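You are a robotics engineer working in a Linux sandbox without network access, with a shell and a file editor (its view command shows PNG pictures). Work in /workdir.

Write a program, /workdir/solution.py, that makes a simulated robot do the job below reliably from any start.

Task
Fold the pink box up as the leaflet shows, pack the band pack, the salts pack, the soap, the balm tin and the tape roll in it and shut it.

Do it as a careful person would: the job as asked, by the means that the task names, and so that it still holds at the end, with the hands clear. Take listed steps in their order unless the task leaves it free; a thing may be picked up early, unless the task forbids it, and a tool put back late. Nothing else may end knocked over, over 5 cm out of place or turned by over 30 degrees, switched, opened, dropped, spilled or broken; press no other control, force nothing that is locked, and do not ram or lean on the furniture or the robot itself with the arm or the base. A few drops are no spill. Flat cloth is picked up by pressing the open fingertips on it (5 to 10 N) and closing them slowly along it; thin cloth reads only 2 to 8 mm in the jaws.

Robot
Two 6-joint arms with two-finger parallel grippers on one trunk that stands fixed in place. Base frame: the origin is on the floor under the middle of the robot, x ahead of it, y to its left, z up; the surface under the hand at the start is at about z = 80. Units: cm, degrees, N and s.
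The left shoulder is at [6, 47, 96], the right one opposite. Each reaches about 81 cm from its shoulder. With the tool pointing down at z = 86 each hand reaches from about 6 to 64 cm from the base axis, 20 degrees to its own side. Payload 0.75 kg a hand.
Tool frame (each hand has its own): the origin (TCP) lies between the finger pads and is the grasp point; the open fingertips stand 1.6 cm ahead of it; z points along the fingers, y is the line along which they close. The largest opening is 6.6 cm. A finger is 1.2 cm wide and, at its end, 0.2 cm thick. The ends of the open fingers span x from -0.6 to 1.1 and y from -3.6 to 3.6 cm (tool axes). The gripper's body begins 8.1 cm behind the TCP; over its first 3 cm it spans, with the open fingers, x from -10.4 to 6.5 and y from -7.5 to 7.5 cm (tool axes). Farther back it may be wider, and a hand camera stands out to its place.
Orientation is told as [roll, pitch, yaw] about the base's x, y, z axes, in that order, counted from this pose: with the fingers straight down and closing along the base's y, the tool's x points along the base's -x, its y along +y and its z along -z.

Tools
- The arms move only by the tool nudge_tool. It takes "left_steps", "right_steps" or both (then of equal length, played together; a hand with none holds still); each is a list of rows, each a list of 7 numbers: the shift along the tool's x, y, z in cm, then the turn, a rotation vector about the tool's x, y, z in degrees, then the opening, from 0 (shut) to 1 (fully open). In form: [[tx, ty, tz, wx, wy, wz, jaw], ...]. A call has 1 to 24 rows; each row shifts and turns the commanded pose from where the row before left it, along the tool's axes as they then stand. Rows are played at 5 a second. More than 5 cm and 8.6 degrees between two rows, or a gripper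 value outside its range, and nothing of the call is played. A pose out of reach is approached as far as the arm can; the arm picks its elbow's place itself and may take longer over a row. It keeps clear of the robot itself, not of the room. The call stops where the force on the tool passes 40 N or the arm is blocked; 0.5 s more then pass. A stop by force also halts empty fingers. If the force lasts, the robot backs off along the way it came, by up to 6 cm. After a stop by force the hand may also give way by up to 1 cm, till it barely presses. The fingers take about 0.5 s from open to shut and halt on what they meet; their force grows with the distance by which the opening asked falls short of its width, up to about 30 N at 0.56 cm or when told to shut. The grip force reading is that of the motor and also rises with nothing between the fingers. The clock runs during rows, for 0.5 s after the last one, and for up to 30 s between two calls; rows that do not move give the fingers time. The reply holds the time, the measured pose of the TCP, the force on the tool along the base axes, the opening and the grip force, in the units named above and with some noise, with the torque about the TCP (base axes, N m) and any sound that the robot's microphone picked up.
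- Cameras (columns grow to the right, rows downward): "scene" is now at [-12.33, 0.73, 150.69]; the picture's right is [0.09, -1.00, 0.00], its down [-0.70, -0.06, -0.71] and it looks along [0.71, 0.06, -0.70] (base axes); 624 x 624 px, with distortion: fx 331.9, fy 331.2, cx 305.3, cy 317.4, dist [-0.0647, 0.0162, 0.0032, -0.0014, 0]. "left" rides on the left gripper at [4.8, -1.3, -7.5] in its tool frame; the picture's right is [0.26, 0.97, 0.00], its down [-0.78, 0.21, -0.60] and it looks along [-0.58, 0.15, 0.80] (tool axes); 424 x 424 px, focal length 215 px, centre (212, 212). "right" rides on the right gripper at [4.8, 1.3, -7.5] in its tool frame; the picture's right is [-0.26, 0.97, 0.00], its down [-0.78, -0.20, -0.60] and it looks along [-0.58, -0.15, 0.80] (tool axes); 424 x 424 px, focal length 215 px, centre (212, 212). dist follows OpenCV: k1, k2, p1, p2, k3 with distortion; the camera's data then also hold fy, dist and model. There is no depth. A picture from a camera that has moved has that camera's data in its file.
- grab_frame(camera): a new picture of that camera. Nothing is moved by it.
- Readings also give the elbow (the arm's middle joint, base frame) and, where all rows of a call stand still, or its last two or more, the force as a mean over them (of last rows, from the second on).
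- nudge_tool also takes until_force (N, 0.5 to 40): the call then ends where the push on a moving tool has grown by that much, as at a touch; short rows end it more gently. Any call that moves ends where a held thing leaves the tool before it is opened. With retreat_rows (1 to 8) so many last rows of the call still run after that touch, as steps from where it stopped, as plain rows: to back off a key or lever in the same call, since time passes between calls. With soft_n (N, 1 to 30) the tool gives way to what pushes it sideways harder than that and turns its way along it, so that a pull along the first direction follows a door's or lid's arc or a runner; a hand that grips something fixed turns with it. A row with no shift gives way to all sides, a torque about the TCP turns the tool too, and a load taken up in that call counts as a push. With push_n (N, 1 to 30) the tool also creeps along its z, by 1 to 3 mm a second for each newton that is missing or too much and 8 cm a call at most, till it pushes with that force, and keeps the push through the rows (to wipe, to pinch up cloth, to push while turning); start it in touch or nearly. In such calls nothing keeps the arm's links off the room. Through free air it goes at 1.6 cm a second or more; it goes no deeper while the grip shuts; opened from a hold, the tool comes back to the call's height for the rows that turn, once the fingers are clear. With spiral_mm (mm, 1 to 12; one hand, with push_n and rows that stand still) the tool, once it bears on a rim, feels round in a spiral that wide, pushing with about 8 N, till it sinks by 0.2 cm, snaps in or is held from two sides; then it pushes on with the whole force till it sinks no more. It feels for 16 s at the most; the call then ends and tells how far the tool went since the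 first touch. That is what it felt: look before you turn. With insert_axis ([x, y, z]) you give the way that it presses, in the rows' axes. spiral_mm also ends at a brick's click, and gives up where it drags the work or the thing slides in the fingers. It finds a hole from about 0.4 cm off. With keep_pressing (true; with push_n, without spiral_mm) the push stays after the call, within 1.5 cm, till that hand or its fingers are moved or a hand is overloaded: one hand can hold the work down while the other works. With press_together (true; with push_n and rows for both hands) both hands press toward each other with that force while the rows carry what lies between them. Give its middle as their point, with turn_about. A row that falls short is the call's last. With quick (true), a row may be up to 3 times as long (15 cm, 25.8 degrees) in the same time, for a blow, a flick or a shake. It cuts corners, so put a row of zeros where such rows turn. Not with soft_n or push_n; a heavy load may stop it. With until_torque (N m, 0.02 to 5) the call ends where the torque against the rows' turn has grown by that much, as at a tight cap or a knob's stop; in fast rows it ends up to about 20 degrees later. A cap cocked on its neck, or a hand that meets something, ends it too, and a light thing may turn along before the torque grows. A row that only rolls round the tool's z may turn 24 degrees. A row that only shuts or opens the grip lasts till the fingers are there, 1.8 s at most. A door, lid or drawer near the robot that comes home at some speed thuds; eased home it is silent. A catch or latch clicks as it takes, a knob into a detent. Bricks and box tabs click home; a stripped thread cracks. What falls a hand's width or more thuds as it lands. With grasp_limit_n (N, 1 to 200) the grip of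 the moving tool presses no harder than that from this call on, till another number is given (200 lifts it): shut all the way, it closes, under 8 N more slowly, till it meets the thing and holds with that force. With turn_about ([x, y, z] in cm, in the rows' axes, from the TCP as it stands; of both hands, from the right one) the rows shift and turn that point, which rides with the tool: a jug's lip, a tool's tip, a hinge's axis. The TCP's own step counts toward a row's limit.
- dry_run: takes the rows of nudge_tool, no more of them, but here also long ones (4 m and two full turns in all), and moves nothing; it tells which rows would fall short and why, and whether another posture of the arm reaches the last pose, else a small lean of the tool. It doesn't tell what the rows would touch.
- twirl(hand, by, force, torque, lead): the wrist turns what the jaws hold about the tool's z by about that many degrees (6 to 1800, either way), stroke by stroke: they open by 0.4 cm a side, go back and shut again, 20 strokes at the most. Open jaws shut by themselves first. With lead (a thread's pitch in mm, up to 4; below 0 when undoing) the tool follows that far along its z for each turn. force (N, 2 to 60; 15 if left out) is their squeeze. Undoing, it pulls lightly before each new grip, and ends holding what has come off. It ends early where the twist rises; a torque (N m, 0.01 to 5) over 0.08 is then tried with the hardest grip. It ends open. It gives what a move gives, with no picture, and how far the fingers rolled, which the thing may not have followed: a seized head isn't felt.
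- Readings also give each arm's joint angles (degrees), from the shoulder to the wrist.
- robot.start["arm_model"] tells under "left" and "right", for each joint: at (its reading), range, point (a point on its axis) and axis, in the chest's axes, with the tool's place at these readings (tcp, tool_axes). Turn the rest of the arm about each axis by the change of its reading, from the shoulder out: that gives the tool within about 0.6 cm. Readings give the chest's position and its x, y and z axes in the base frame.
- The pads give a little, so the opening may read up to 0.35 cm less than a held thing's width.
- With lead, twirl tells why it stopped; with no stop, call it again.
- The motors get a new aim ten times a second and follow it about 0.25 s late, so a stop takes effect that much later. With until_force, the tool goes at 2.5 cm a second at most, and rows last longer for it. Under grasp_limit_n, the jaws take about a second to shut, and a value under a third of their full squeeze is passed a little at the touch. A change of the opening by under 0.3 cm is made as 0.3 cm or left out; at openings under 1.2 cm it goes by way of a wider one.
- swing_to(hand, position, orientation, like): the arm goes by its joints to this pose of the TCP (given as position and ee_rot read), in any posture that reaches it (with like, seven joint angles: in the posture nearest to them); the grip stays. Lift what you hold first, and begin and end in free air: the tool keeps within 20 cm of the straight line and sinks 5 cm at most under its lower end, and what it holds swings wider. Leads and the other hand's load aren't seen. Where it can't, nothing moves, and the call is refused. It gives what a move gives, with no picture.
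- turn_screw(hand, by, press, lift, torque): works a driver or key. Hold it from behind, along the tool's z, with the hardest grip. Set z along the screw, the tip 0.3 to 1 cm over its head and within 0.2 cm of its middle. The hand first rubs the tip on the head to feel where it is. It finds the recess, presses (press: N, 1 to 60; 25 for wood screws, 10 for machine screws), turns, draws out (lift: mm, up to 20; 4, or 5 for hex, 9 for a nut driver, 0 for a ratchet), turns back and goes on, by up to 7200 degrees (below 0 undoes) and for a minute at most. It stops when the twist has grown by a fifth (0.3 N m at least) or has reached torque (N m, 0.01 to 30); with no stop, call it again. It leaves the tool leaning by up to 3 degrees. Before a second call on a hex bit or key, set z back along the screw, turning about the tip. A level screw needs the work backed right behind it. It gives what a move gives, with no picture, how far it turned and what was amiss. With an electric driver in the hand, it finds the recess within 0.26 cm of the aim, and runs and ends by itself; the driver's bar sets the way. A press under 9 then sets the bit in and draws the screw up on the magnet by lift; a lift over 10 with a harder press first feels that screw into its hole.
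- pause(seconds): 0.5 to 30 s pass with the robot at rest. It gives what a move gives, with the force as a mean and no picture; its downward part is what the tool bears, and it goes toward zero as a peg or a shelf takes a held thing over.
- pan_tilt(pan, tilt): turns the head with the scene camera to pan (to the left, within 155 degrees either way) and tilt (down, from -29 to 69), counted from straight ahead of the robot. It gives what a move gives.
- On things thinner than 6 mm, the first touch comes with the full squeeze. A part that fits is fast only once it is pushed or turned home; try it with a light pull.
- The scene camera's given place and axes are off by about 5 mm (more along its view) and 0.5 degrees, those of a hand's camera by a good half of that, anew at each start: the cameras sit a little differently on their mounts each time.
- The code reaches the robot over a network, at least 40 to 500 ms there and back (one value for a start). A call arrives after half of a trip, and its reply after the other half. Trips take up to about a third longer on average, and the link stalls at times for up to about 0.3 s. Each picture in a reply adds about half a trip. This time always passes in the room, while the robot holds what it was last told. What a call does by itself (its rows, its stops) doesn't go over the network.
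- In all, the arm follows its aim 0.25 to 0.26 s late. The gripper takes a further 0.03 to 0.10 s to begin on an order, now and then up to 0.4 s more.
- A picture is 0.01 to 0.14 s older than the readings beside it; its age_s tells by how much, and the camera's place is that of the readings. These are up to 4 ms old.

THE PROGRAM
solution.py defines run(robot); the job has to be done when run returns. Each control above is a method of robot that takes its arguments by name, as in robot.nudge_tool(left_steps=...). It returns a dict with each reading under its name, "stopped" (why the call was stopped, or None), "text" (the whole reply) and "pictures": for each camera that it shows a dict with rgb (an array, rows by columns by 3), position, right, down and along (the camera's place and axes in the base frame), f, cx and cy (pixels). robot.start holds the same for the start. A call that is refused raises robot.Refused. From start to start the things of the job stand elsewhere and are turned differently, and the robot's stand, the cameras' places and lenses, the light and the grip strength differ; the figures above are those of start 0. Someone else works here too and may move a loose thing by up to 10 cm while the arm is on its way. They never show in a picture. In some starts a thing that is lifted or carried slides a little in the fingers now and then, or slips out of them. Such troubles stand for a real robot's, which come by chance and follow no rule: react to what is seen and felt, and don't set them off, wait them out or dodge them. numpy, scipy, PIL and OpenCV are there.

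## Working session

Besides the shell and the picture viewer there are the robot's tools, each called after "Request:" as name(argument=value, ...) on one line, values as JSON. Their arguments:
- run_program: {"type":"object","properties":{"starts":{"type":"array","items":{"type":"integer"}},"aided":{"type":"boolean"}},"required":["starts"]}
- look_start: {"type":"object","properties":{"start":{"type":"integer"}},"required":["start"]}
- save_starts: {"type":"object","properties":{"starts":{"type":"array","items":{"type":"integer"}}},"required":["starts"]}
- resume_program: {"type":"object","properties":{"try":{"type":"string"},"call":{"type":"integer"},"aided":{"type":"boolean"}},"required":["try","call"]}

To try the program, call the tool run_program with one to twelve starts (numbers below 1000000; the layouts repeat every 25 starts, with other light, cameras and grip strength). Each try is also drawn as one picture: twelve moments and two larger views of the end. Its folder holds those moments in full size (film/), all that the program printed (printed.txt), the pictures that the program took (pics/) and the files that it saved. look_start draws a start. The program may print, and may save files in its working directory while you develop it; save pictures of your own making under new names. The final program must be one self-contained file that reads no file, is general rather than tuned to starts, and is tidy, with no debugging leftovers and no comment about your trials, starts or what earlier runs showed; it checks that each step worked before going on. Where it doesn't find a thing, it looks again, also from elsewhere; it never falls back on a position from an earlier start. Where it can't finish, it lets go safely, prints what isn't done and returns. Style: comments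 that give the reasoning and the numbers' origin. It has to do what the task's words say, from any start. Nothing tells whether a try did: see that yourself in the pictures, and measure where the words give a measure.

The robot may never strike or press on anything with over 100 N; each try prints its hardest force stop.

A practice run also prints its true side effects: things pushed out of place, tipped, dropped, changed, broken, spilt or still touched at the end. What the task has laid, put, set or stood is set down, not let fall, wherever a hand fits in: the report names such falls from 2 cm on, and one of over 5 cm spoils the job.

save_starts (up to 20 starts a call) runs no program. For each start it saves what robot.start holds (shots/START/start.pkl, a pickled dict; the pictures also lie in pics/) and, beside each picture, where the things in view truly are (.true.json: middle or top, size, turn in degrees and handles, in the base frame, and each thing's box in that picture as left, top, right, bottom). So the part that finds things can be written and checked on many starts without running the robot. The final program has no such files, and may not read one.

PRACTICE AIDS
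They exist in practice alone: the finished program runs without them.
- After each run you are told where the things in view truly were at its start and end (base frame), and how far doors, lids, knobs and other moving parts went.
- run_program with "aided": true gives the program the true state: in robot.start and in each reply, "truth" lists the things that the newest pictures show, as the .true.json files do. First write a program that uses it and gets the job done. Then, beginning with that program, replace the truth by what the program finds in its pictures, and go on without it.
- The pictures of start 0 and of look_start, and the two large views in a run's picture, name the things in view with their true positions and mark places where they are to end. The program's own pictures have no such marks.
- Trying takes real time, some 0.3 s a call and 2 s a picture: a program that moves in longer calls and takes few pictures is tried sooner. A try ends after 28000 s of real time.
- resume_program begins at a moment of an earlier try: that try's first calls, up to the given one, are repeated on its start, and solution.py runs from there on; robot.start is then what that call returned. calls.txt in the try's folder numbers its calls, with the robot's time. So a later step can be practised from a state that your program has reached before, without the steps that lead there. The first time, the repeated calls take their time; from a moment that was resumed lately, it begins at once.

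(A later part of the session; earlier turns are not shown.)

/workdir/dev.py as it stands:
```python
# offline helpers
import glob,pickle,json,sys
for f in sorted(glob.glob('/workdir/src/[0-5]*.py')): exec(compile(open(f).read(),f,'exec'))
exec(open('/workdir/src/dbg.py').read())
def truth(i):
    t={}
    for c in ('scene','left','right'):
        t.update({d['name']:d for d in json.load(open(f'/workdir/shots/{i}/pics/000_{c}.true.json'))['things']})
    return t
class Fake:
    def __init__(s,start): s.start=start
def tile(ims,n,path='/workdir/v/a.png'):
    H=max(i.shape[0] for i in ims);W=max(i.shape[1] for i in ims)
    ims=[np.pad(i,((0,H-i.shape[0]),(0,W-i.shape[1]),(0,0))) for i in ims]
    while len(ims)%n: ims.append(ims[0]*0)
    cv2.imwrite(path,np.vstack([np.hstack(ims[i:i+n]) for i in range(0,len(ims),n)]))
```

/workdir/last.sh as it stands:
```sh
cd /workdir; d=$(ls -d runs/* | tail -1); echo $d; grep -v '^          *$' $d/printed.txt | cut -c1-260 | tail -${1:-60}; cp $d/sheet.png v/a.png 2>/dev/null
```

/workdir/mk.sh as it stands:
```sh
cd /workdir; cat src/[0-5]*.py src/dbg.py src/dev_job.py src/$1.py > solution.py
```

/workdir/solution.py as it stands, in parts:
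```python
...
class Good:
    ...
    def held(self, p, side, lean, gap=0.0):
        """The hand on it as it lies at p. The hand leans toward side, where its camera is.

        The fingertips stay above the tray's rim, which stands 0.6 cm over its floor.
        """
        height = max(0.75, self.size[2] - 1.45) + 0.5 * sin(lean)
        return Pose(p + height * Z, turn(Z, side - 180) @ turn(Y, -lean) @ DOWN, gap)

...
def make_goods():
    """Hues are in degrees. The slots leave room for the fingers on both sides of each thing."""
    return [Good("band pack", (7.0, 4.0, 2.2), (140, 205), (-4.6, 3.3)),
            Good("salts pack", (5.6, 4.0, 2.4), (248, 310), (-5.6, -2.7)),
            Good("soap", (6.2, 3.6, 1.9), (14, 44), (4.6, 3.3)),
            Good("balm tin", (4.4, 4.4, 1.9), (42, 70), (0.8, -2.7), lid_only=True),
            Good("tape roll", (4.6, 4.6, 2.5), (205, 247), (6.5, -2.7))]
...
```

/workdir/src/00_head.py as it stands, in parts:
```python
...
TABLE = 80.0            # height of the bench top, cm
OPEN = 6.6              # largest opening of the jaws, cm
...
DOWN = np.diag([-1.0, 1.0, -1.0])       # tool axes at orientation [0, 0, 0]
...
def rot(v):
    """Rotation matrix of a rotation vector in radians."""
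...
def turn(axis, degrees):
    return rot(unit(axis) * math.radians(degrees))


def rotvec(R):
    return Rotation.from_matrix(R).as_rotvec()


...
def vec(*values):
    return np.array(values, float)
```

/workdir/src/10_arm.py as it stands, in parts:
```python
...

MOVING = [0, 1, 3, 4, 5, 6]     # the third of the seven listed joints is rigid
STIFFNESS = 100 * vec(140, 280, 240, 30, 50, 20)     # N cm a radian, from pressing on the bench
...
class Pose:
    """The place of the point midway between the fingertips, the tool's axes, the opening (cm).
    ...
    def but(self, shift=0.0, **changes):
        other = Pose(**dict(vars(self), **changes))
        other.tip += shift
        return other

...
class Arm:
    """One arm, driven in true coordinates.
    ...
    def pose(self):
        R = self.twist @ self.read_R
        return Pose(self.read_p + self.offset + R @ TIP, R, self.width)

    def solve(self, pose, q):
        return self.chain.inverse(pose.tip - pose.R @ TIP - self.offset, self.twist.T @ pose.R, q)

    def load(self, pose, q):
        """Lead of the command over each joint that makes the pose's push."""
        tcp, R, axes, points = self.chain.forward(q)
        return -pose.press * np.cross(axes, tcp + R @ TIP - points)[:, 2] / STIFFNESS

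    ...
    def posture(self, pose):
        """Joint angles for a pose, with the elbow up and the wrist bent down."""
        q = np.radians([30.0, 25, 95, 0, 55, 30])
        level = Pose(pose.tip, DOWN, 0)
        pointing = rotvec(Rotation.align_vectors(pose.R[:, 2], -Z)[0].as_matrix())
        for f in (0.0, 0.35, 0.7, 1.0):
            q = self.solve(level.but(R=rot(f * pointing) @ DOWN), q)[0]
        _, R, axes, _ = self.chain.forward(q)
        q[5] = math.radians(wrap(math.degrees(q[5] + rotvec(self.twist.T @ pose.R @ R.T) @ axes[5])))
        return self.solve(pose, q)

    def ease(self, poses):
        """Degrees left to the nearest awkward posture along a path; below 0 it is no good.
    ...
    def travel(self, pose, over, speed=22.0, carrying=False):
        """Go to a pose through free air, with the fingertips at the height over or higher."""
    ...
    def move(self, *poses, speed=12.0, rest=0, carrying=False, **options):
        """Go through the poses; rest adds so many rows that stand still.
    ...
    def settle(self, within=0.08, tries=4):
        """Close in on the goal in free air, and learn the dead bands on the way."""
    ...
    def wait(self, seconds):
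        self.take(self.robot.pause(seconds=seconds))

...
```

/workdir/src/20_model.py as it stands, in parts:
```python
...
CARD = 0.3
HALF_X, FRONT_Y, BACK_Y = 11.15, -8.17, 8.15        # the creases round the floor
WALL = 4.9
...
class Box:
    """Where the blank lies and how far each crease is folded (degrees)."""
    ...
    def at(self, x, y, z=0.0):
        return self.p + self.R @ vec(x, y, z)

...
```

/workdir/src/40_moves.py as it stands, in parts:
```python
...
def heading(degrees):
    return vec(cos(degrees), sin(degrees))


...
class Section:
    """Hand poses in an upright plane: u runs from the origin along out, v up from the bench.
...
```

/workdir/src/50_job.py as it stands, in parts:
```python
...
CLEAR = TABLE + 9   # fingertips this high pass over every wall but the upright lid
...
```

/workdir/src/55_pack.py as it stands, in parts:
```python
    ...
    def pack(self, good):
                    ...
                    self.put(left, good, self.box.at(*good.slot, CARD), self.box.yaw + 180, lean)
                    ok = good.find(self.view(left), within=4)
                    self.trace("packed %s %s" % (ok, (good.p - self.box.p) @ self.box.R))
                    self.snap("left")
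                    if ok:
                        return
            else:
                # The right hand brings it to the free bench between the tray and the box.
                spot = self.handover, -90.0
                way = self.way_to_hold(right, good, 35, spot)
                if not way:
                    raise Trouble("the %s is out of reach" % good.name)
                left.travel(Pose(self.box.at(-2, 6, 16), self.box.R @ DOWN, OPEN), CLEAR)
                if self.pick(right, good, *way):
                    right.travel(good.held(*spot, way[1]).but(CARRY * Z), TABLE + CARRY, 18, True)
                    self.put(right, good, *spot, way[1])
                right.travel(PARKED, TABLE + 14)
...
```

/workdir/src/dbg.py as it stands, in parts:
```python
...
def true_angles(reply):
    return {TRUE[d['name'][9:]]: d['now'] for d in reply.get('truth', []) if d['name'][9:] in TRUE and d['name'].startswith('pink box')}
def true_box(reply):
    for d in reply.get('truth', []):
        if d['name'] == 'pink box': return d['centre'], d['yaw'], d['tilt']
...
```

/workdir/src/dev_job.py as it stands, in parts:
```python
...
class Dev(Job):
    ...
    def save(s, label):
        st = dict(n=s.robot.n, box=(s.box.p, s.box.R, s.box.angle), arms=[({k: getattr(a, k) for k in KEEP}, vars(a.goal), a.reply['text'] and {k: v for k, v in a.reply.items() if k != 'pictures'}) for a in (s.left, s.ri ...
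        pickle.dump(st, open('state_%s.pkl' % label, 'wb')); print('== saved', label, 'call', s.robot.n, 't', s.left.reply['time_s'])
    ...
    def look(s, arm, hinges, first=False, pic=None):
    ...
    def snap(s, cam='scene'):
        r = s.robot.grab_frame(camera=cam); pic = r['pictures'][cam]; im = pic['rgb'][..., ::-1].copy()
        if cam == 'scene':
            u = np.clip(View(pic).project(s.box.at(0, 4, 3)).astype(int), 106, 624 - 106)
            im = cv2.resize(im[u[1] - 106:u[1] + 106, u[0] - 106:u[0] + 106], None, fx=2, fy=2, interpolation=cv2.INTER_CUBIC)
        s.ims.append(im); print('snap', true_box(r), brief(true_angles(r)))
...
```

Request:
resume_program(try="runs/042_start16", call=485, aided=true)

```text
start 16: the program ran to its end; ended at 966 s after 2 calls; force stops 0; side effects: none; picture: runs/044_start16/film.png
truly, at the start (base frame, cm): pink box middle [49.6, 24.3, 80.1], turned -3.0 degrees; band pack middle [48.5, -4.4, 81.5], turned -87.0 degrees; pink box inside top [49.6, 24.5, 80.3], turned -3.0 degrees; salts pack middle [41.1, -4.2, 81.6], turned -94.0 degrees; soap middle [33.8, -4.3, 81.3], turned -88.0 degrees; balm tin middle [45.0, -14.2, 81.3], turned -90.0 degrees; tape roll middle [36.5, -14.2, 81.6], turned -90.0 degrees; dark goods tray middle [41.0, -9.0, 80.5], turned -90.0 degrees; add key middle [58.1, -10.5, 85.9], slid to -0.0 (shut 0.0, open 0.2); start key middle [58.1, -14.5, 85.9], slid to -0.0 (shut 0.0, open 0.2); pink box left front ear middle [35.4, 14.3, 80.1], turned to -0.0 degrees (shut 90.0, open 0.0); pink box left side middle [36.0, 25.0, 80.1], turned to 0.0 degrees (shut 90.0, open 0.0); clear key middle [58.1, -18.5, 85.9], slid to -0.0 (shut 0.0, open 0.2);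 hold timer middle [57.5, -14.5, 82.9], turned -90.0 degrees; pink box left back ear middle [36.6, 35.6, 80.1], turned to 0.0 degrees (shut 90.0, open 0.0); strap ring middle [54.7, -24.5, 80.2], turned 0.0 degrees
truly, at the end (base frame, cm): pink box middle [40.0, 22.4, 80.2], turned -1.0 degrees; band pack middle [48.5, -4.4, 81.5], turned -87.0 degrees; pink box inside top [40.0, 22.6, 80.3], turned -1.0 degrees; salts pack middle [41.1, -4.2, 81.6], turned -94.0 degrees; soap middle [33.8, -4.3, 81.3], turned -88.0 degrees; balm tin middle [45.0, -14.2, 81.3], turned -90.0 degrees; tape roll middle [36.5, -14.2, 81.6], turned -90.0 degrees; pink box left back ear middle [31.9, 30.3, 82.5], turned to 93.1 degrees (shut 90.0, open 0.0); pink box back wall middle [40.3, 33.0, 80.2], turned to -0.0 degrees (shut 90.0, open 0.0); pink box right back ear middle [48.6, 29.7, 82.6], turned to 97.4 degrees (shut 90.0, open 0.0); pink box left side middle [28.9, 22.7, 82.6], turned to 91.3 degrees (shut 90.0, open 0.0); pink box lid middle [40.5, 43.1, 80.1], turned to 0.0 degrees (shut 90.0, open 0.0); pink box left lid wing middle [30.3, 43.7, 82.0], turned to 103.1 degrees (shut 90.0, open 0.0); pink box wall top middle [39.8, 14.6, 85.0], turned to 94.9 degrees (shut 90.0, open 0.0); pink box right side middle [51.2, 22.1, 82.6], turned to 89.7 degrees (shut 90.0, open 0.0); pink box right lid wing middle [51.0, 43.2, 82.0], turned to 96.5 degrees (shut 90.0, open 0.0)
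truly, parts that move: add key slides from 0 (shut) to 2 (open) mm: -0 at the start, -0 to -0 on the way, -0 at the end; start key slides from 0 (shut) to 2 (open) mm: -0 at the start, -0 to -0 on the way, -0 at the end; pink box left front ear turns from 90 (shut) to 0 (open) degrees: -0 at the start, -0 to -0 on the way, -0 at the end; pink box left side turns from 90 (shut) to 0 (open) degrees: 0 at the start, 0 to 91.3 on the way, 91.3 at the end; clear key slides from 0 (shut) to 2 (open) mm: -0 at the start, -0 to -0 on the way, -0 at the end; pink box left back ear turns from 90 (shut) to 0 (open) degrees: 0 at the start, 0 to 93.1 on the way, 93.1 at the end; pink box right back ear turns from 90 (shut) to 0 (open) degrees: 97.4 at the start, 97.4 to 97.4 on the way, 97.4 at the end; pink box right side turns from 90 (shut) to 0 (open) degrees: 89.7 at the start, 89.7 to 89.7 on the way, 89.7 at the end
```

```bash
sh /workdir/last.sh
```

```text
runs/044_start16
band pack True [49.54 -4.89 80.33] -87.46553748329575
salts pack True [42.12 -4.73 80.24] 87.7682057501143
soap True [34.64 -4.81 80.36] -86.94375786282643
balm tin True [ 46.16 -14.72  80.32] 6.931773633428847
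tape roll True [ 37.59 -14.81  80.26] -2.4596705872129405
Traceback (most recent call last):
  File "solution.py", line 1408, in run
    try: script(J)
         ~~~~~~^^^
  File "solution.py", line 1420, in script
    for g in J.goods: J.pack(g)
                      ~~~~~~^^^
  File "solution.py", line 1310, in pack
    raise Trouble("the %s is out of reach" % good.name)
<run_path>.Trouble: the band pack is out of reach
```

```bash
cd /workdir && cat > t2.py <<'E'
exec(open('dev.py').read())
st=pickle.load(open(f'shots/16/start.pkl','rb'))
g=make_goods()[0]
for name,p,side in (('right',vec(49.5,-4.9,80.3),-87),('right',vec(36.6,6.3,80),-90),('right',vec(36.6,6.3,80),-120),('left',vec(49.5,-4.9,80.3),93),('left',vec(36.6,6.3,80),90),('left',vec(35.4,25.7,80.3),180)):
    a=Arm(Fake(st),name)
    for lean in (0,10,20,30,35):
        h=g.held(p,side,lean); q,m=a.posture(h)
        print(name,p,side,lean,'%.0f'%a.ease([h.but(8*Z),h]),np.degrees(q).round(0),round(m,1))
print(np.degrees(a.chain.range).T)
E
python3 t2.py
```

```text
Traceback (most recent call last):
  File "/workdir/t2.py", line 1, in <module>
    exec(open('dev.py').read())
    ~~~~^^^^^^^^^^^^^^^^^^^^^^^
  File "<string>", line 3, in <module>
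  File "/workdir/src/55_pack.py", line 5
    def view(self, arm=None):
IndentationError: unexpected indent
```

```bash
cd /workdir && sed -i "s#^for f in sorted.*#exec(compile(''.join(open(f).read() for f in sorted(glob.glob('/workdir/src/[0-5]*.py'))),'/workdir/solution.py','exec'))#" dev.py && python3 t2.py
```

```text
right [49.5 -4.9 80.3] -87 0 -92 [ 44.  70.   2.  -0. 101. -49.] 0.6
right [49.5 -4.9 80.3] -87 10 -92 [ 42.  70.   2.   9. 116. -47.] 10.2
right [49.5 -4.9 80.3] -87 20 -100 [ 39.  70.   2.  20. 126. -41.] 16.3
right [49.5 -4.9 80.3] -87 30 -106 [ 36.  49.  64.  31.  55. -73.] 0.0
right [49.5 -4.9 80.3] -87 35 -108 [ 35.  70.   2.  39. 126. -23.] 21.8
right [36.6  6.3 80. ] -90 0 -93 [ 60.  66.  25.  -0.  89. -30.] 8.2
right [36.6  6.3 80. ] -90 10 -91 [ 58.  70.   2.   6. 113. -29.] 10.1
right [36.6  6.3 80. ] -90 20 -103 [ 56.  50.  58.  13.  56. -39.] 0.0
right [36.6  6.3 80. ] -90 30 -108 [ 54.  45.  70.  26.  42. -51.] 0.0
right [36.6  6.3 80. ] -90 35 -110 [ 53.  44.  75.  35.  37. -60.] 0.0
right [36.6  6.3 80. ] -120 0 -93 [60. 65. 25.  0. 89.  0.] 8.2
right [36.6  6.3 80. ] -120 10 -93 [60. 57. 42. -0. 70.  0.] 0.0
right [36.6  6.3 80. ] -120 20 16 [60. 48. 62. -0. 50.  0.] 0.0
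right [36.6  6.3 80. ] -120 30 -109 [60. 42. 76. -0. 32.  0.] 0.0
right [36.6  6.3 80. ] -120 35 -110 [60. 40. 82. -0. 23.  0.] 0.0
left [49.5 -4.9 80.3] 93 0 -99 [ 50.  70.   3.  -0.  98. -37.] 9.0
left [49.5 -4.9 80.3] 93 10 -96 [ 48.  70.   3.   6.  91. -38.] 7.0
left [49.5 -4.9 80.3] 93 20 -93 [ 46.  70.   3.  13.  84. -40.] 3.2
left [49.5 -4.9 80.3] 93 30 -90 [ 44.  70.   2.  20.  91. -39.] 9.7
left [49.5 -4.9 80.3] 93 35 -94 [ 43.  70.   2.  24. 101. -34.] 12.9
left [36.6  6.3 80. ] 90 0 24 [ 53.  40.  75.  -0.  65. -37.] 0.0
left [36.6  6.3 80. ] 90 10 29 [ 51.  35.  85.   8.  53. -44.] 0.0
left [36.6  6.3 80. ] 90 20 28 [ 48.  32.  93.  20.  42. -56.] 0.0
left [36.6  6.3 80. ] 90 30 20 [ 45.  30. 100.  39.  34. -75.] 0.0
left [36.6  6.3 80. ] 90 35 18 [ 43.  29. 104.  51.  32. -88.] 0.0
left [35.4 25.7 80.3] 180 0 33 [ 36.  17. 116.   0.  47.  36.] 0.0
left [35.4 25.7 80.3] 180 10 23 [ 39.  13. 123. -10.  37.  47.] 0.0
left [35.4 25.7 80.3] 180 20 15 [ 44.  11. 129. -29.  29.  68.] 0.0
left [35.4 25.7 80.3] 180 30 12 [ 48.  10. 135. -58.  26.  99.] 0.0
left [35.4 25.7 80.3] 180 35 14 [ 51.  10. 137. -73.  28. 116.] 0.0
[[-175. -104.    2. -175. -105. -175.]
 [ 175.   70.  178.  175.  126.  175.]]
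```

```bash
cd /workdir && python3 - <<'E'
s=open('src/10_arm.py').read()
s=s.replace('''        level = Pose(pose.tip, DOWN, 0)
        pointing = rotvec(Rotation.align_vectors(pose.R[:, 2], -Z)[0].as_matrix())
        for f in (0.0, 0.35, 0.7, 1.0):
            q = self.solve(level.but(R=rot(f * pointing) @ DOWN), q)[0]
''','''        wrist = pose.tip - HAND * pose.R[:, 2]
        pointing = rotvec(Rotation.align_vectors(pose.R[:, 2], -Z)[0].as_matrix())
        for f in (0.0, 0.35, 0.7, 1.0):
            R = rot(f * pointing) @ DOWN
            q = self.solve(Pose(wrist + HAND * R[:, 2], R, 0), q)[0]
''')
s=s.replace("MOVING = [0,","HAND = 21.7                     # cm from the wrist to the fingertips\nMOVING = [0,")
open('src/10_arm.py','w').write(s)
E
sed -i 's/spot = self.handover, -90.0/spot = self.handover, -110.0/' src/55_pack.py; python3 t2.py | head -20; sh mk.sh x11
```

```text
right [49.5 -4.9 80.3] -87 0 -92 [ 44.  70.   2.  -0. 101. -49.] 0.6
right [49.5 -4.9 80.3] -87 10 4 [ 42.  58.  40.   8.  76. -53.] 0.0
right [49.5 -4.9 80.3] -87 20 12 [ 39.  52.  54.  18.  63. -61.] 0.0
right [49.5 -4.9 80.3] -87 30 15 [ 36.  49.  64.  31.  55. -73.] 0.0
right [49.5 -4.9 80.3] -87 35 16 [ 34.  48.  67.  38.  52. -80.] 0.0
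right [36.6  6.3 80. ] -90 0 -93 [ 60.  66.  25.  -0.  89. -30.] 8.2
right [36.6  6.3 80. ] -90 10 2 [ 58.  59.  39.   5.  74. -33.] 0.0
right [36.6  6.3 80. ] -90 20 14 [ 56.  50.  58.  13.  56. -39.] 0.0
right [36.6  6.3 80. ] -90 30 19 [ 54.  45.  70.  26.  42. -51.] 0.0
right [36.6  6.3 80. ] -90 35 20 [ 53.  44.  75.  35.  37. -60.] 0.0
right [36.6  6.3 80. ] -120 0 -93 [60. 65. 25.  0. 89.  0.] 8.2
right [36.6  6.3 80. ] -120 10 7 [60. 57. 42. -0. 70.  0.] 0.0
right [36.6  6.3 80. ] -120 20 16 [60. 48. 62. -0. 50.  0.] 0.0
right [36.6  6.3 80. ] -120 30 18 [60. 42. 76. -0. 32.  0.] 0.0
right [36.6  6.3 80. ] -120 35 9 [60. 40. 82. -0. 23.  0.] 0.0
left [49.5 -4.9 80.3] 93 0 -99 [ 50.  70.   3.  -0.  98. -37.] 9.0
left [49.5 -4.9 80.3] 93 10 -96 [ 48.  70.   3.   6.  91. -38.] 7.0
left [49.5 -4.9 80.3] 93 20 -93 [ 46.  70.   3.  13.  84. -40.] 3.2
left [49.5 -4.9 80.3] 93 30 -90 [ 44.  66.  30.  22.  64. -49.] 0.0
left [49.5 -4.9 80.3] 93 35 3 [ 43.  61.  41.  29.  55. -56.] 0.0
```

Request:
resume_program(try="runs/042_start16", call=485, aided=true)

```text
start 16: the program ran to its end; ended at 1170 s after 143 calls; force stops 0; side effects: none; picture: runs/045_start16/film.png
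truly, at the start (base frame, cm): pink box middle [49.6, 24.3, 80.1], turned -3.0 degrees; band pack middle [48.5, -4.4, 81.5], turned -87.0 degrees; pink box inside top [49.6, 24.5, 80.3], turned -3.0 degrees; salts pack middle [41.1, -4.2, 81.6], turned -94.0 degrees; soap middle [33.8, -4.3, 81.3], turned -88.0 degrees; balm tin middle [45.0, -14.2, 81.3], turned -90.0 degrees; tape roll middle [36.5, -14.2, 81.6], turned -90.0 degrees; dark goods tray middle [41.0, -9.0, 80.5], turned -90.0 degrees; add key middle [58.1, -10.5, 85.9], slid to -0.0 (shut 0.0, open 0.2); start key middle [58.1, -14.5, 85.9], slid to -0.0 (shut 0.0, open 0.2); pink box left front ear middle [35.4, 14.3, 80.1], turned to -0.0 degrees (shut 90.0, open 0.0); pink box left side middle [36.0, 25.0, 80.1], turned to 0.0 degrees (shut 90.0, open 0.0); clear key middle [58.1, -18.5, 85.9], slid to -0.0 (shut 0.0, open 0.2); hold timer middle [57.5, -14.5, 82.9], turned -90.0 degrees; pink box left back ear middle [36.6, 35.6, 80.1], turned to 0.0 degrees (shut 90.0, open 0.0); strap ring middle [54.7, -24.5, 80.2], turned 0.0 degrees
truly, at the end (base frame, cm): pink box middle [40.1, 22.1, 80.2], turned -2.0 degrees; band pack middle [35.8, 26.1, 81.4], turned -2.0 degrees; pink box inside top [40.1, 22.3, 80.3], turned -2.0 degrees; salts pack middle [34.6, 20.1, 81.5], turned -1.0 degrees; soap middle [44.7, 25.5, 81.3], turned -1.0 degrees; balm tin middle [40.8, 19.4, 81.3], turned -7.0 degrees; tape roll middle [46.3, 19.4, 81.6], turned -18.0 degrees; pink box right side middle [51.2, 21.8, 82.6], turned to 89.7 degrees (shut 90.0, open 0.0); pink box wall top middle [39.8, 14.3, 85.0], turned to 94.9 degrees (shut 90.0, open 0.0); pink box inner wall middle [39.8, 14.7, 82.6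], turned to 84.2 degrees (shut 90.0, open 0.0); pink box front wall middle [39.8, 14.0, 82.6], turned to 89.4 degrees (shut 90.0, open 0.0); pink box right back ear middle [48.7, 29.6, 82.6], turned to 91.8 degrees (shut 90.0, open 0.0); pink box back wall middle [40.3, 32.8, 80.2], turned to 0.0 degrees (shut 90.0, open 0.0); pink box left side middle [29.0, 22.5, 82.6], turned to 91.3 degrees (shut 90.0, open 0.0); pink box left back ear middle [31.9, 30.4, 82.5], turned to 85.6 degrees (shut 90.0, open 0.0); middle bench drawer middle [50.0, 25.0, 66.8], slid to 0.0 (shut 0.0, open 36.0)
truly, parts that move: add key slides from 0 (shut) to 2 (open) mm: -0 at the start, -0 to -0 on the way, -0 at the end; start key slides from 0 (shut) to 2 (open) mm: -0 at the start, -0 to -0 on the way, -0 at the end; pink box left front ear turns from 90 (shut) to 0 (open) degrees: -0 at the start, -0 to -0 on the way, -0 at the end; pink box left side turns from 90 (shut) to 0 (open) degrees: 0 at the start, 0 to 91.3 on the way, 91.3 at the end; clear key slides from 0 (shut) to 2 (open) mm: -0 at the start, -0 to -0 on the way, -0 at the end; pink box left back ear turns from 90 (shut) to 0 (open) degrees: 0 at the start, 0 to 93.1 on the way, 85.6 at the end; pink box right back ear turns from 90 (shut) to 0 (open) degrees: 97.4 at the start, 91.8 to 97.4 on the way, 91.8 at the end; pink box right side turns from 90 (shut) to 0 (open) degrees: 89.7 at the start, 89.7 to 89.7 on the way, 89.7 at the end
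```

```bash
sh /workdir/last.sh
```

```text
runs/045_start16
band pack True [49.54 -4.89 80.33] -87.46553748329575
salts pack True [42.12 -4.73 80.24] 87.7682057501143
soap True [34.64 -4.81 80.36] -86.94375786282643
balm tin True [ 46.16 -14.72  80.32] 6.931773633428847
tape roll True [ 37.59 -14.81  80.26] -2.4596705872129405
   found band pack [48.41 -4.14 80.3 ] -85 m0.05 side -87 lean 10 err [-0.2  0.5 -0.2] w6.4/6.6 gf 0.1 F [18 16  2] [40.0, 22.4] 
   gripped err [0.1 0.3 0.1] w3.9/0.0 gf 5.5 F [-2 -2 -1] [40.0, 22.4] 
   down err [-0.2  0.  -0.7] w3.9/0.0 gf 6.6 F [ 4  7 18] [40.0, 22.4] 
   found band pack [36.35  5.51 79.86] 70 m0.09 side 70 lean 0 err [-0.9 -0.2 -1.5] w6.6/6.6 gf 0.0 F [1 0 4] [40.0, 22.4] 
   gripped err [0.  0.  0.1] w4.0/0.0 gf 5.2 F [  7 -10   0] [40.0, 22.4] 
look 513 q0.64 56 tw [-2.2  0.8  4.9] box [40.  22.4] -1.2 ([40.0, 22.4], -1.0) 
   down err [ 0.1  0.3 -0.6] w4.0/0.0 gf 5.2 F [ 2 -4  9] [40.0, 22.4] 
   packed True [-4.3   3.5  -0.07] err [-0.   0.3 -0.9] w6.6/6.6 gf 0.1 F [-5  4  0] [40.0, 22.1] backE-=86
snap ([40.0, 22.1, 80.2], -2.0, 0) backE-=86 side-=91 top=95 inner=84 front=89 backE+=97 side+=90 wing-=103
   found salts pack [40.86 -4.34 80.13] 87 m0.06 side 88 lean 25 err [-0.4  0.2 -2. ] w6.6/6.6 gf 0.1 F [ 2 -1  3] [40.0, 22.1] 
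   gripped err [ 0.1 -0.   0.1] w4.0/0.0 gf 2.6 F [ 6 -5  0] [40.0, 22.1] 
look 531 q0.84 63 tw [-2.1  1.9  3.9] box [40.  22.1] -1.8 ([40.0, 22.1], -2.0) 
   down err [ 0.2  0.1 -0.1] w4.0/0.0 gf 7.5 F [-1 -4 12] [40.1, 22.1] 
   packed True [-4.94 -2.36  0.04] err [ 0.3 -0.2  0.3] w6.6/6.6 gf 0.2 F [ 2 -5 -2] [40.0, 22.1] 
snap ([40.0, 22.1, 80.2], -2.0, 0) side-=91 top=95 inner=84 front=89 backE-=86 backE+=97 side+=90 wing-=103
   found soap [33.54 -4.36 80.35] -88 m0.05 side 93 lean 10 err [-0.3  0.2 -1.6] w6.6/6.6 gf 0.1 F [ 0 -2  4] [40.0, 22.1] 
   gripped err [0.1 0.  0.4] w3.6/0.0 gf 8.1 F [ 4 -6  0] [40.0, 22.1] 
look 549 q0.66 52 tw [-2.2  1.   3.8] box [39.9 22.2] -1.9 ([40.0, 22.1], -2.0) 
   down err [ 0.1 -0.1  0.2] w3.6/0.0 gf 8.9 F [-3  2 13] [40.0, 22.1] 
   packed True [ 5.01  3.42 -0.04] err [-0.1  0.  -0.4] w6.5/6.6 gf 0.0 F [-7  3  0] [40.0, 22.1] backE+=92
snap ([40.0, 22.1, 80.2], -2.0, 0) backE+=92 side+=90 top=95 inner=84 front=89 backE-=86 side-=91
   found balm tin [ 45.2  -13.97  80.31] -5 m0.03 side -141 lean 10 err [-0.7 -0.  -1.8] w6.6/6.6 gf 0.1 F [1 0 3] [40.0, 22.1] backE+=92
   gripped err [-0.2 -0.2 -0.1] w4.3/0.0 gf 8.2 F [10  8  0] [40.0, 22.1] backE+=92
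   down err [-0.2  0.2 -0.7] w4.3/0.0 gf 5.6 F [-2 -6 11] [40.0, 22.1] backE+=92
   found balm tin [36.55  6.34 80.33] -2 m0.02 side 127 lean 0 err [-0.5  0.1 -1.1] w6.5/6.6 gf 0.0 F [-5  7  1] [40.0, 22.1] backE+=92
   gripped err [ 0.1 -0.2  0.3] w4.3/0.0 gf 2.4 F [0 0 0] [40.0, 22.1] backE+=92
look 584 q0.93 38 tw [-1.8  1.5  3.6] box [40.  22.1] -1.9 ([40.0, 22.1], -2.0) 
   down err [ 0.1 -0.1  0.5] w4.3/0.0 gf 7.6 F [-2  2 14] [40.0, 22.1] 
   packed True [ 0.76 -2.71  0.3 ] err [ 0.  -0.  -0.2] w6.6/6.6 gf 0.1 F [-8  6 -1] [40.0, 22.1] 
snap ([40.0, 22.1, 80.2], -2.0, 0) top=95 inner=84 front=89 side+=90 backE+=92 side-=91 backE-=86
   found tape roll [ 36.63 -13.89  80.38] -6 m0.05 side -134 lean 10 err [-0.7 -0.1 -1.5] w6.6/6.6 gf 0.0 F [2 1 4] [40.0, 22.1] 
   gripped err [0.4 0.5 0.5] w4.5/0.0 gf 7.4 F [4 6 0] [40.0, 22.1] 
   down err [ 0.1  0.2 -0.3] w4.5/0.0 gf 6.1 F [-2 -2 10] [40.0, 22.1] 
   found tape roll [36.58  5.46 80.15] -1 m0.06 side 127 lean 0 err [-0.2  0.1 -0.6] w6.6/6.6 gf 0.1 F [-4  6  2] [40.0, 22.1] 
   gripped err [ 0.  -0.3  0.3] w4.7/0.0 gf 7.6 F [ 1 -1  0] [40.0, 22.1] 
look 618 q0.76 41 tw [-1.9  1.   3.6] box [40.  22.1] -2.0 ([40.0, 22.1], -2.0) 
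   down err [0.1 0.  0.3] w4.7/0.0 gf 7.3 F [-6  4 10] [40.1, 22.1] 
   packed True [ 6.41 -2.63  0.32] err [-0.1 -0.1 -0.3] w6.5/6.6 gf 0.0 F [-4  3  2] [40.1, 22.1] 
snap ([40.1, 22.1, 80.2], -2.0, 0) side+=90 top=95 inner=84 front=89 backE+=92 side-=91 backE-=86
snap ([40.1, 22.1, 80.2], -2.0, 0) side+=90 top=95 inner=84 front=89 backE+=92 side-=91 backE-=86
== saved packed call 628 t 1168.9
```

```bash
cd /workdir
cat > t2.py <<'E'
exec(open('dev.py').read())
st=pickle.load(open(f'shots/16/start.pkl','rb'))
a=Arm(Fake(st),'left')
def corner(b,l): return vec(0,CARD/2)+WALL*heading(b)+15.29*heading(b+l)
for cy in (22,30,38):
  box=Box(39.5,cy,0)
  for side in (1,-1):
    for lean in (0,20,30,40):
        sec=Section(box.at(0,BACK_Y),box.R@Y,side,0)
        def hold(b,l):
            u,v=corner(b,l)+2*heading(b+l+100); p=sec.pose(u,v,b+l+10,0)
            return p.but(R=turn(p.R[:,1]*np.sign(sec.R[1,1]),-lean)@p.R)
        e=[a.ease([hold(min(t,88),max(0,t-88)) for t in range(0,T+1,10)]) for T in (0,50,60,70,80,90,100,110,120)]
        print(cy,side,sec.R[0,0].round(),lean,np.round(e))
  for side in (1,-1):
    sec=Section(box.at(0,BACK_Y),box.R@Y,side,0)
    print(' behind',side,[round(a.ease([sec.pose(*corner(b,l),t,3)])) for b,l,t in ((30,0,-70),(40,0,-60),(50,0,-50),(50,10,-35),(70,50,0),(88,75,20))])
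E
python3 t2.py
```

```text
22 1 1.0 0 [ -0.  -0.  -0.  -1. -92. -92. -92. -92. -92.]
22 1 1.0 20 [  6.   6.   6.   6.   4.  -3. -91. -91. -91.]
22 1 1.0 30 [ -5.  -5.  -5.  -5.  -5.  -5.  -5. -90. -90.]
22 1 1.0 40 [ 4.  4.  4.  4.  4.  4.  4.  1. -3.]
22 -1 -1.0 0 [ 33.  19.   9.  -1. -92. -92. -92. -92. -92.]
22 -1 -1.0 20 [  7.   7.   7.   7.   4.  -3. -91. -91. -91.]
22 -1 -1.0 30 [ -5.  -5.  -5.  -5.  -5.  -5.  -5.  -6. -92.]
22 -1 -1.0 40 [ 3.  3.  3.  3.  3.  3.  3.  1. -2.]
 behind 1 [26, 31, 28, 13, 22, 30]
 behind -1 [26, 31, 36, 42, 40, 30]
30 1 1.0 0 [-91. -91. -91. -91. -91. -91. -91. -91. -91.]
30 1 1.0 20 [ -4. -99. -99. -99. -99. -99. -99. -99. -99.]
30 1 1.0 30 [-12. -12. -12. -12. -12. -93. -93. -93. -93.]
30 1 1.0 40 [   3. -100. -100. -100. -100. -100. -100. -100. -100.]
30 -1 -1.0 0 [ 32.  28.  18.   8.  -1. -91. -91. -91. -91.]
30 -1 -1.0 20 [  4.   4.   4.   4.   4.   4.  -3. -91. -91.]
30 -1 -1.0 30 [-12. -12. -12. -12. -12. -12. -12. -12. -91.]
30 -1 -1.0 40 [-91. -91. -91. -91. -91. -91. -91. -91. -91.]
 behind 1 [17, 23, 28, 22, 11, 34]
 behind -1 [17, 22, 28, 35, 42, 38]
38 1 1.0 0 [  5. -91. -91. -91. -91. -91. -91. -91. -91.]
38 1 1.0 20 [  5. -90. -90. -90. -90. -90. -90. -90. -90.]
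38 1 1.0 30 [  -3. -105. -105. -105. -105. -105. -105. -105. -105.]
38 1 1.0 40 [  6. -99. -99. -99. -99. -99. -99. -99. -99.]
38 -1 -1.0 0 [ 32.  32.  27.  17.   8.  -1. -91. -91. -91.]
38 -1 -1.0 20 [  5.   5.   5.   5.   5.   5.   3.  -4. -92.]
38 -1 -1.0 30 [-3. -8. -8. -8. -8. -8. -8. -8. -8.]
38 -1 -1.0 40 [  5. -91. -91. -91. -91. -91. -91. -91. -91.]
 behind 1 [7, 13, 19, 28, -2, 28]
 behind -1 [7, 13, 19, 28, 43, 45]
```

```bash
cd /workdir && cat > src/x10.py <<'E'
def script(J):
    J.load('045_start16', 'packed')
    L, R = J.left, J.right
    def ang(t):
        a = true_angles(J.robot.last); print(t, true_box(J.robot.last), {k: a.get(k) for k in ('back', 'lid', 'flap', 'wing-', 'wing+') if k in a}, np.round(L.reply['left_force']))
    def sec(): return Section(J.box.at(0, BACK_Y), J.box.R @ Y, -1)
    def corner(b, l): return vec(0, CARD / 2) + WALL * heading(b) + 15.29 * heading(b + l)
    def hold(b, gap=0.0, f=100):
        tilt = min(b + f - 90, 68)
        uv = corner(b, 0) + 2.0 * heading(tilt + 90) - gap / 2 * heading(tilt)
        return sec().pose(*uv, tilt, gap)
    L.travel(sec().pose(12, 15, 0, OPEN), CLEAR)
    J.look(L, ['flap'])
    L.move(hold(0, 4).but(4 * Z)); L.settle(0.2, 2)
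    L.move(hold(0, 4)); L.move(hold(0), rest=3, grasp_limit_n=12); ang('gripped')
    for b in (15, 30, 45, 60, 75):
        L.move(hold(b - 7), hold(b), speed=8); ang('lift %d' % b)
    J.snap(); L.wait(8)
    L.move(*[hold(b) for b in (65, 55, 45)], speed=8); ang('back'); L.move(hold(42, 4))
    L.move(L.goal.but(-5 * L.goal.R[:, 2])); ang('free'); J.snap(); J.look(L, ['back', 'lid', 'flap']); J.save('raised')
    b0, l0 = J.box.angle['back'], J.box.angle['lid']
    def behind(b, l, tilt, d=2.5, off=0.0, gap=OPEN, press=0.0):
        uv = corner(b, l) - d * heading(b + l) + (CARD / 2 + off) * heading(b + l - 90)
        return sec().pose(*(uv - gap * heading(tilt)), tilt, gap, press)
    t0 = b0 + l0 - 105
    L.travel(behind(b0, l0, t0, -5, 1.5), TABLE + 26)
    J.snap('left')
    L.move(behind(b0, l0, t0, 2.5, 1.2), speed=8); ang('behind'); J.snap()
    for s in np.linspace(0, 1, 8)[1:]:
        b, l = b0 + (88 - b0) * min(1, 1.3 * s), l0 + (70 - l0) * s
        L.move(behind(b, l, t0 + (10 - t0) * s), speed=8); ang('push %.0f %.0f' % (b, l))
    J.snap(); J.snap('left'); J.save('entry')
    for l in (75, 80, 85, 90):
        L.move(behind(90, l, 5), speed=3, rest=2); ang('down %.0f' % l)
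    L.move(behind(90, 90, 5, press=8), rest=3); ang('pressed'); J.snap()
    L.move(behind(90, 85, 5), behind(90, 60, 5), speed=4); ang('off')
    L.move(L.goal.but(10 * Z)); L.wait(5); J.snap(); J.snap('left')
E
sh mk.sh x10
```

```text
(no output)
```

Request:
resume_program(try="runs/045_start16", call=628, aided=true)

```text
start 16: the program ran to its end; ended at 1202 s after 19 calls; force stops 0; side effects: none; picture: runs/046_start16/film.png
truly, at the start (base frame, cm): pink box middle [49.6, 24.3, 80.1], turned -3.0 degrees; band pack middle [48.5, -4.4, 81.5], turned -87.0 degrees; pink box inside top [49.6, 24.5, 80.3], turned -3.0 degrees; salts pack middle [41.1, -4.2, 81.6], turned -94.0 degrees; soap middle [33.8, -4.3, 81.3], turned -88.0 degrees; balm tin middle [45.0, -14.2, 81.3], turned -90.0 degrees; tape roll middle [36.5, -14.2, 81.6], turned -90.0 degrees; dark goods tray middle [41.0, -9.0, 80.5], turned -90.0 degrees; add key middle [58.1, -10.5, 85.9], slid to -0.0 (shut 0.0, open 0.2); start key middle [58.1, -14.5, 85.9], slid to -0.0 (shut 0.0, open 0.2); pink box left front ear middle [35.4, 14.3, 80.1], turned to -0.0 degrees (shut 90.0, open 0.0); pink box left side middle [36.0, 25.0, 80.1], turned to 0.0 degrees (shut 90.0, open 0.0); clear key middle [58.1, -18.5, 85.9], slid to -0.0 (shut 0.0, open 0.2); hold timer middle [57.5, -14.5, 82.9], turned -90.0 degrees; pink box left back ear middle [36.6, 35.6, 80.1], turned to 0.0 degrees (shut 90.0, open 0.0); strap ring middle [54.7, -24.5, 80.2], turned 0.0 degrees
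truly, at the end (base frame, cm): pink box middle [39.3, 18.9, 80.2], turned -2.0 degrees; band pack middle [35.0, 22.2, 81.4], turned -2.0 degrees; pink box inside top [39.3, 19.1, 80.3], turned -2.0 degrees; salts pack middle [33.9, 16.3, 81.5], turned -1.0 degrees; soap middle [44.0, 21.7, 81.3], turned -1.0 degrees; balm tin middle [40.0, 13.8, 81.3], turned -9.0 degrees; tape roll middle [45.5, 13.8, 81.6], turned -18.0 degrees; pink box lid flap middle [40.1, 46.9, 82.1], turned to 100.0 degrees (shut 90.0, open 0.0); pink box lid middle [39.9, 39.6, 80.2], turned to -0.0 degrees (shut 90.0, open 0.0); pink box right lid wing middle [50.4, 39.6, 82.0], turned to 96.5 degrees (shut 90.0, open 0.0); pink box left lid wing middle [29.6, 40.2, 82.0], turned to 103.1 degrees (shut 90.0, open 0.0); pink box back wall middle [39.6, 29.5, 80.2], turned to 0.0 degrees (shut 90.0, open 0.0); pink box right back ear middle [48.0, 26.4, 82.6], turned to 91.8 degrees (shut 90.0, open 0.0); pink box left back ear middle [31.2, 27.2, 82.5], turned to 85.6 degrees (shut 90.0, open 0.0); pink box right side middle [50.5, 18.6, 82.6], turned to 89.8 degrees (shut 90.0, open 0.0); pink box left side middle [28.2, 19.2, 82.6], turned to 91.3 degrees (shut 90.0, open 0.0)
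truly, parts that move: add key slides from 0 (shut) to 2 (open) mm: -0 at the start, -0 to -0 on the way, -0 at the end; start key slides from 0 (shut) to 2 (open) mm: -0 at the start, -0 to -0 on the way, -0 at the end; pink box left front ear turns from 90 (shut) to 0 (open) degrees: -0 at the start, -0 to -0 on the way, -0 at the end; pink box left side turns from 90 (shut) to 0 (open) degrees: 0 at the start, 0 to 91.3 on the way, 91.3 at the end; clear key slides from 0 (shut) to 2 (open) mm: -0 at the start, -0 to -0 on the way, -0 at the end; pink box left back ear turns from 90 (shut) to 0 (open) degrees: 0 at the start, 0 to 93.1 on the way, 85.6 at the end; pink box right back ear turns from 90 (shut) to 0 (open) degrees: 97.4 at the start, 91.8 to 97.4 on the way, 91.8 at the end; pink box right side turns from 90 (shut) to 0 (open) degrees: 89.7 at the start, 89.7 to 89.8 on the way, 89.8 at the end
```

```bash
sh /workdir/last.sh
```

```text
runs/046_start16
look 630 q0.84 58 tw [-2.5 -0.5  4. ] box [40.  22.1] -1.8 ([40.1, 22.1], -2.0) flap=100
gripped ([40.0, 22.1, 80.2], -2.0, 0) {'back': 0.0, 'lid': -0.0, 'flap': 100.5, 'wing-': 103.1, 'wing+': 96.5} [ 2. -1.  5.]
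lift 15 ([40.0, 22.0, 80.3], -1.0, 1) {'back': 7.7, 'lid': 6.7, 'flap': 99.2, 'wing-': 103.1, 'wing+': 96.5} [ 0.  1. -6.]
lift 30 ([39.7, 20.9, 81.3], -1.0, 8) {'back': 8.4, 'lid': 7.5, 'flap': 105.9, 'wing-': 103.1, 'wing+': 96.5} [-7.  5. -1.]
lift 45 ([39.4, 19.1, 82.2], -2.0, 14) {'back': 8.5, 'lid': 7.7, 'flap': 114.2, 'wing-': 103.1, 'wing+': 96.5} [-6.  6. -0.]
lift 60 ([39.1, 16.2, 82.9], -2.0, 20) {'back': 8.5, 'lid': 7.8, 'flap': 122.0, 'wing-': 103.1, 'wing+': 96.5} [-7.  7.  1.]
lift 75 ([39.1, 12.1, 83.3], -2.0, 23) {'back': 8.4, 'lid': 7.7, 'flap': 118.8, 'wing-': 103.1, 'wing+': 96.5} [-6.  9.  0.]
snap ([39.1, 12.1, 83.3], -2.0, 23) flap=119 lid=8 wing+=96 wing-=103 back=8 backE-=86 backE+=92 side+=90 side-=91
back ([39.3, 18.5, 82.4], -2.0, 16) {'back': 7.1, 'lid': 6.3, 'flap': 114.5, 'wing-': 103.1, 'wing+': 96.5} [ 8. -6. -4.]
free ([39.3, 18.9, 80.2], -2.0, 0) {'back': 0.0, 'lid': -0.0, 'flap': 100.0, 'wing-': 103.1, 'wing+': 96.5} [-6.  6. -0.]
snap ([39.3, 18.9, 80.2], -2.0, 0) flap=100 wing+=96 wing-=103 backE+=92 backE-=86 side+=90 side-=91
look 647 q1.00 9 tw [-2.4 -0.2  3.6] box [39.3 18.9] -1.9 ([39.3, 18.9], -2.0) back=0 lid=-0 flap=100
== saved raised call 647 t 1201.6
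Traceback (most recent call last):
  File "solution.py", line 1410, in run
    try: script(J)
         ~~~~~~^^^
  File "solution.py", line 1439, in script
    L.travel(behind(b0, l0, t0, -5, 1.5), TABLE + 26)
    ~~~~~~~~^^^^^^^^^^^^^^^^^^^^^^^^^^^^^^^^^^^^^^^^^
  File "solution.py", line 256, in travel
    raise Trouble("a pose is out of the %s arm's reach" % self.name)
<run_path>.Trouble: a pose is out of the left arm's reach
```

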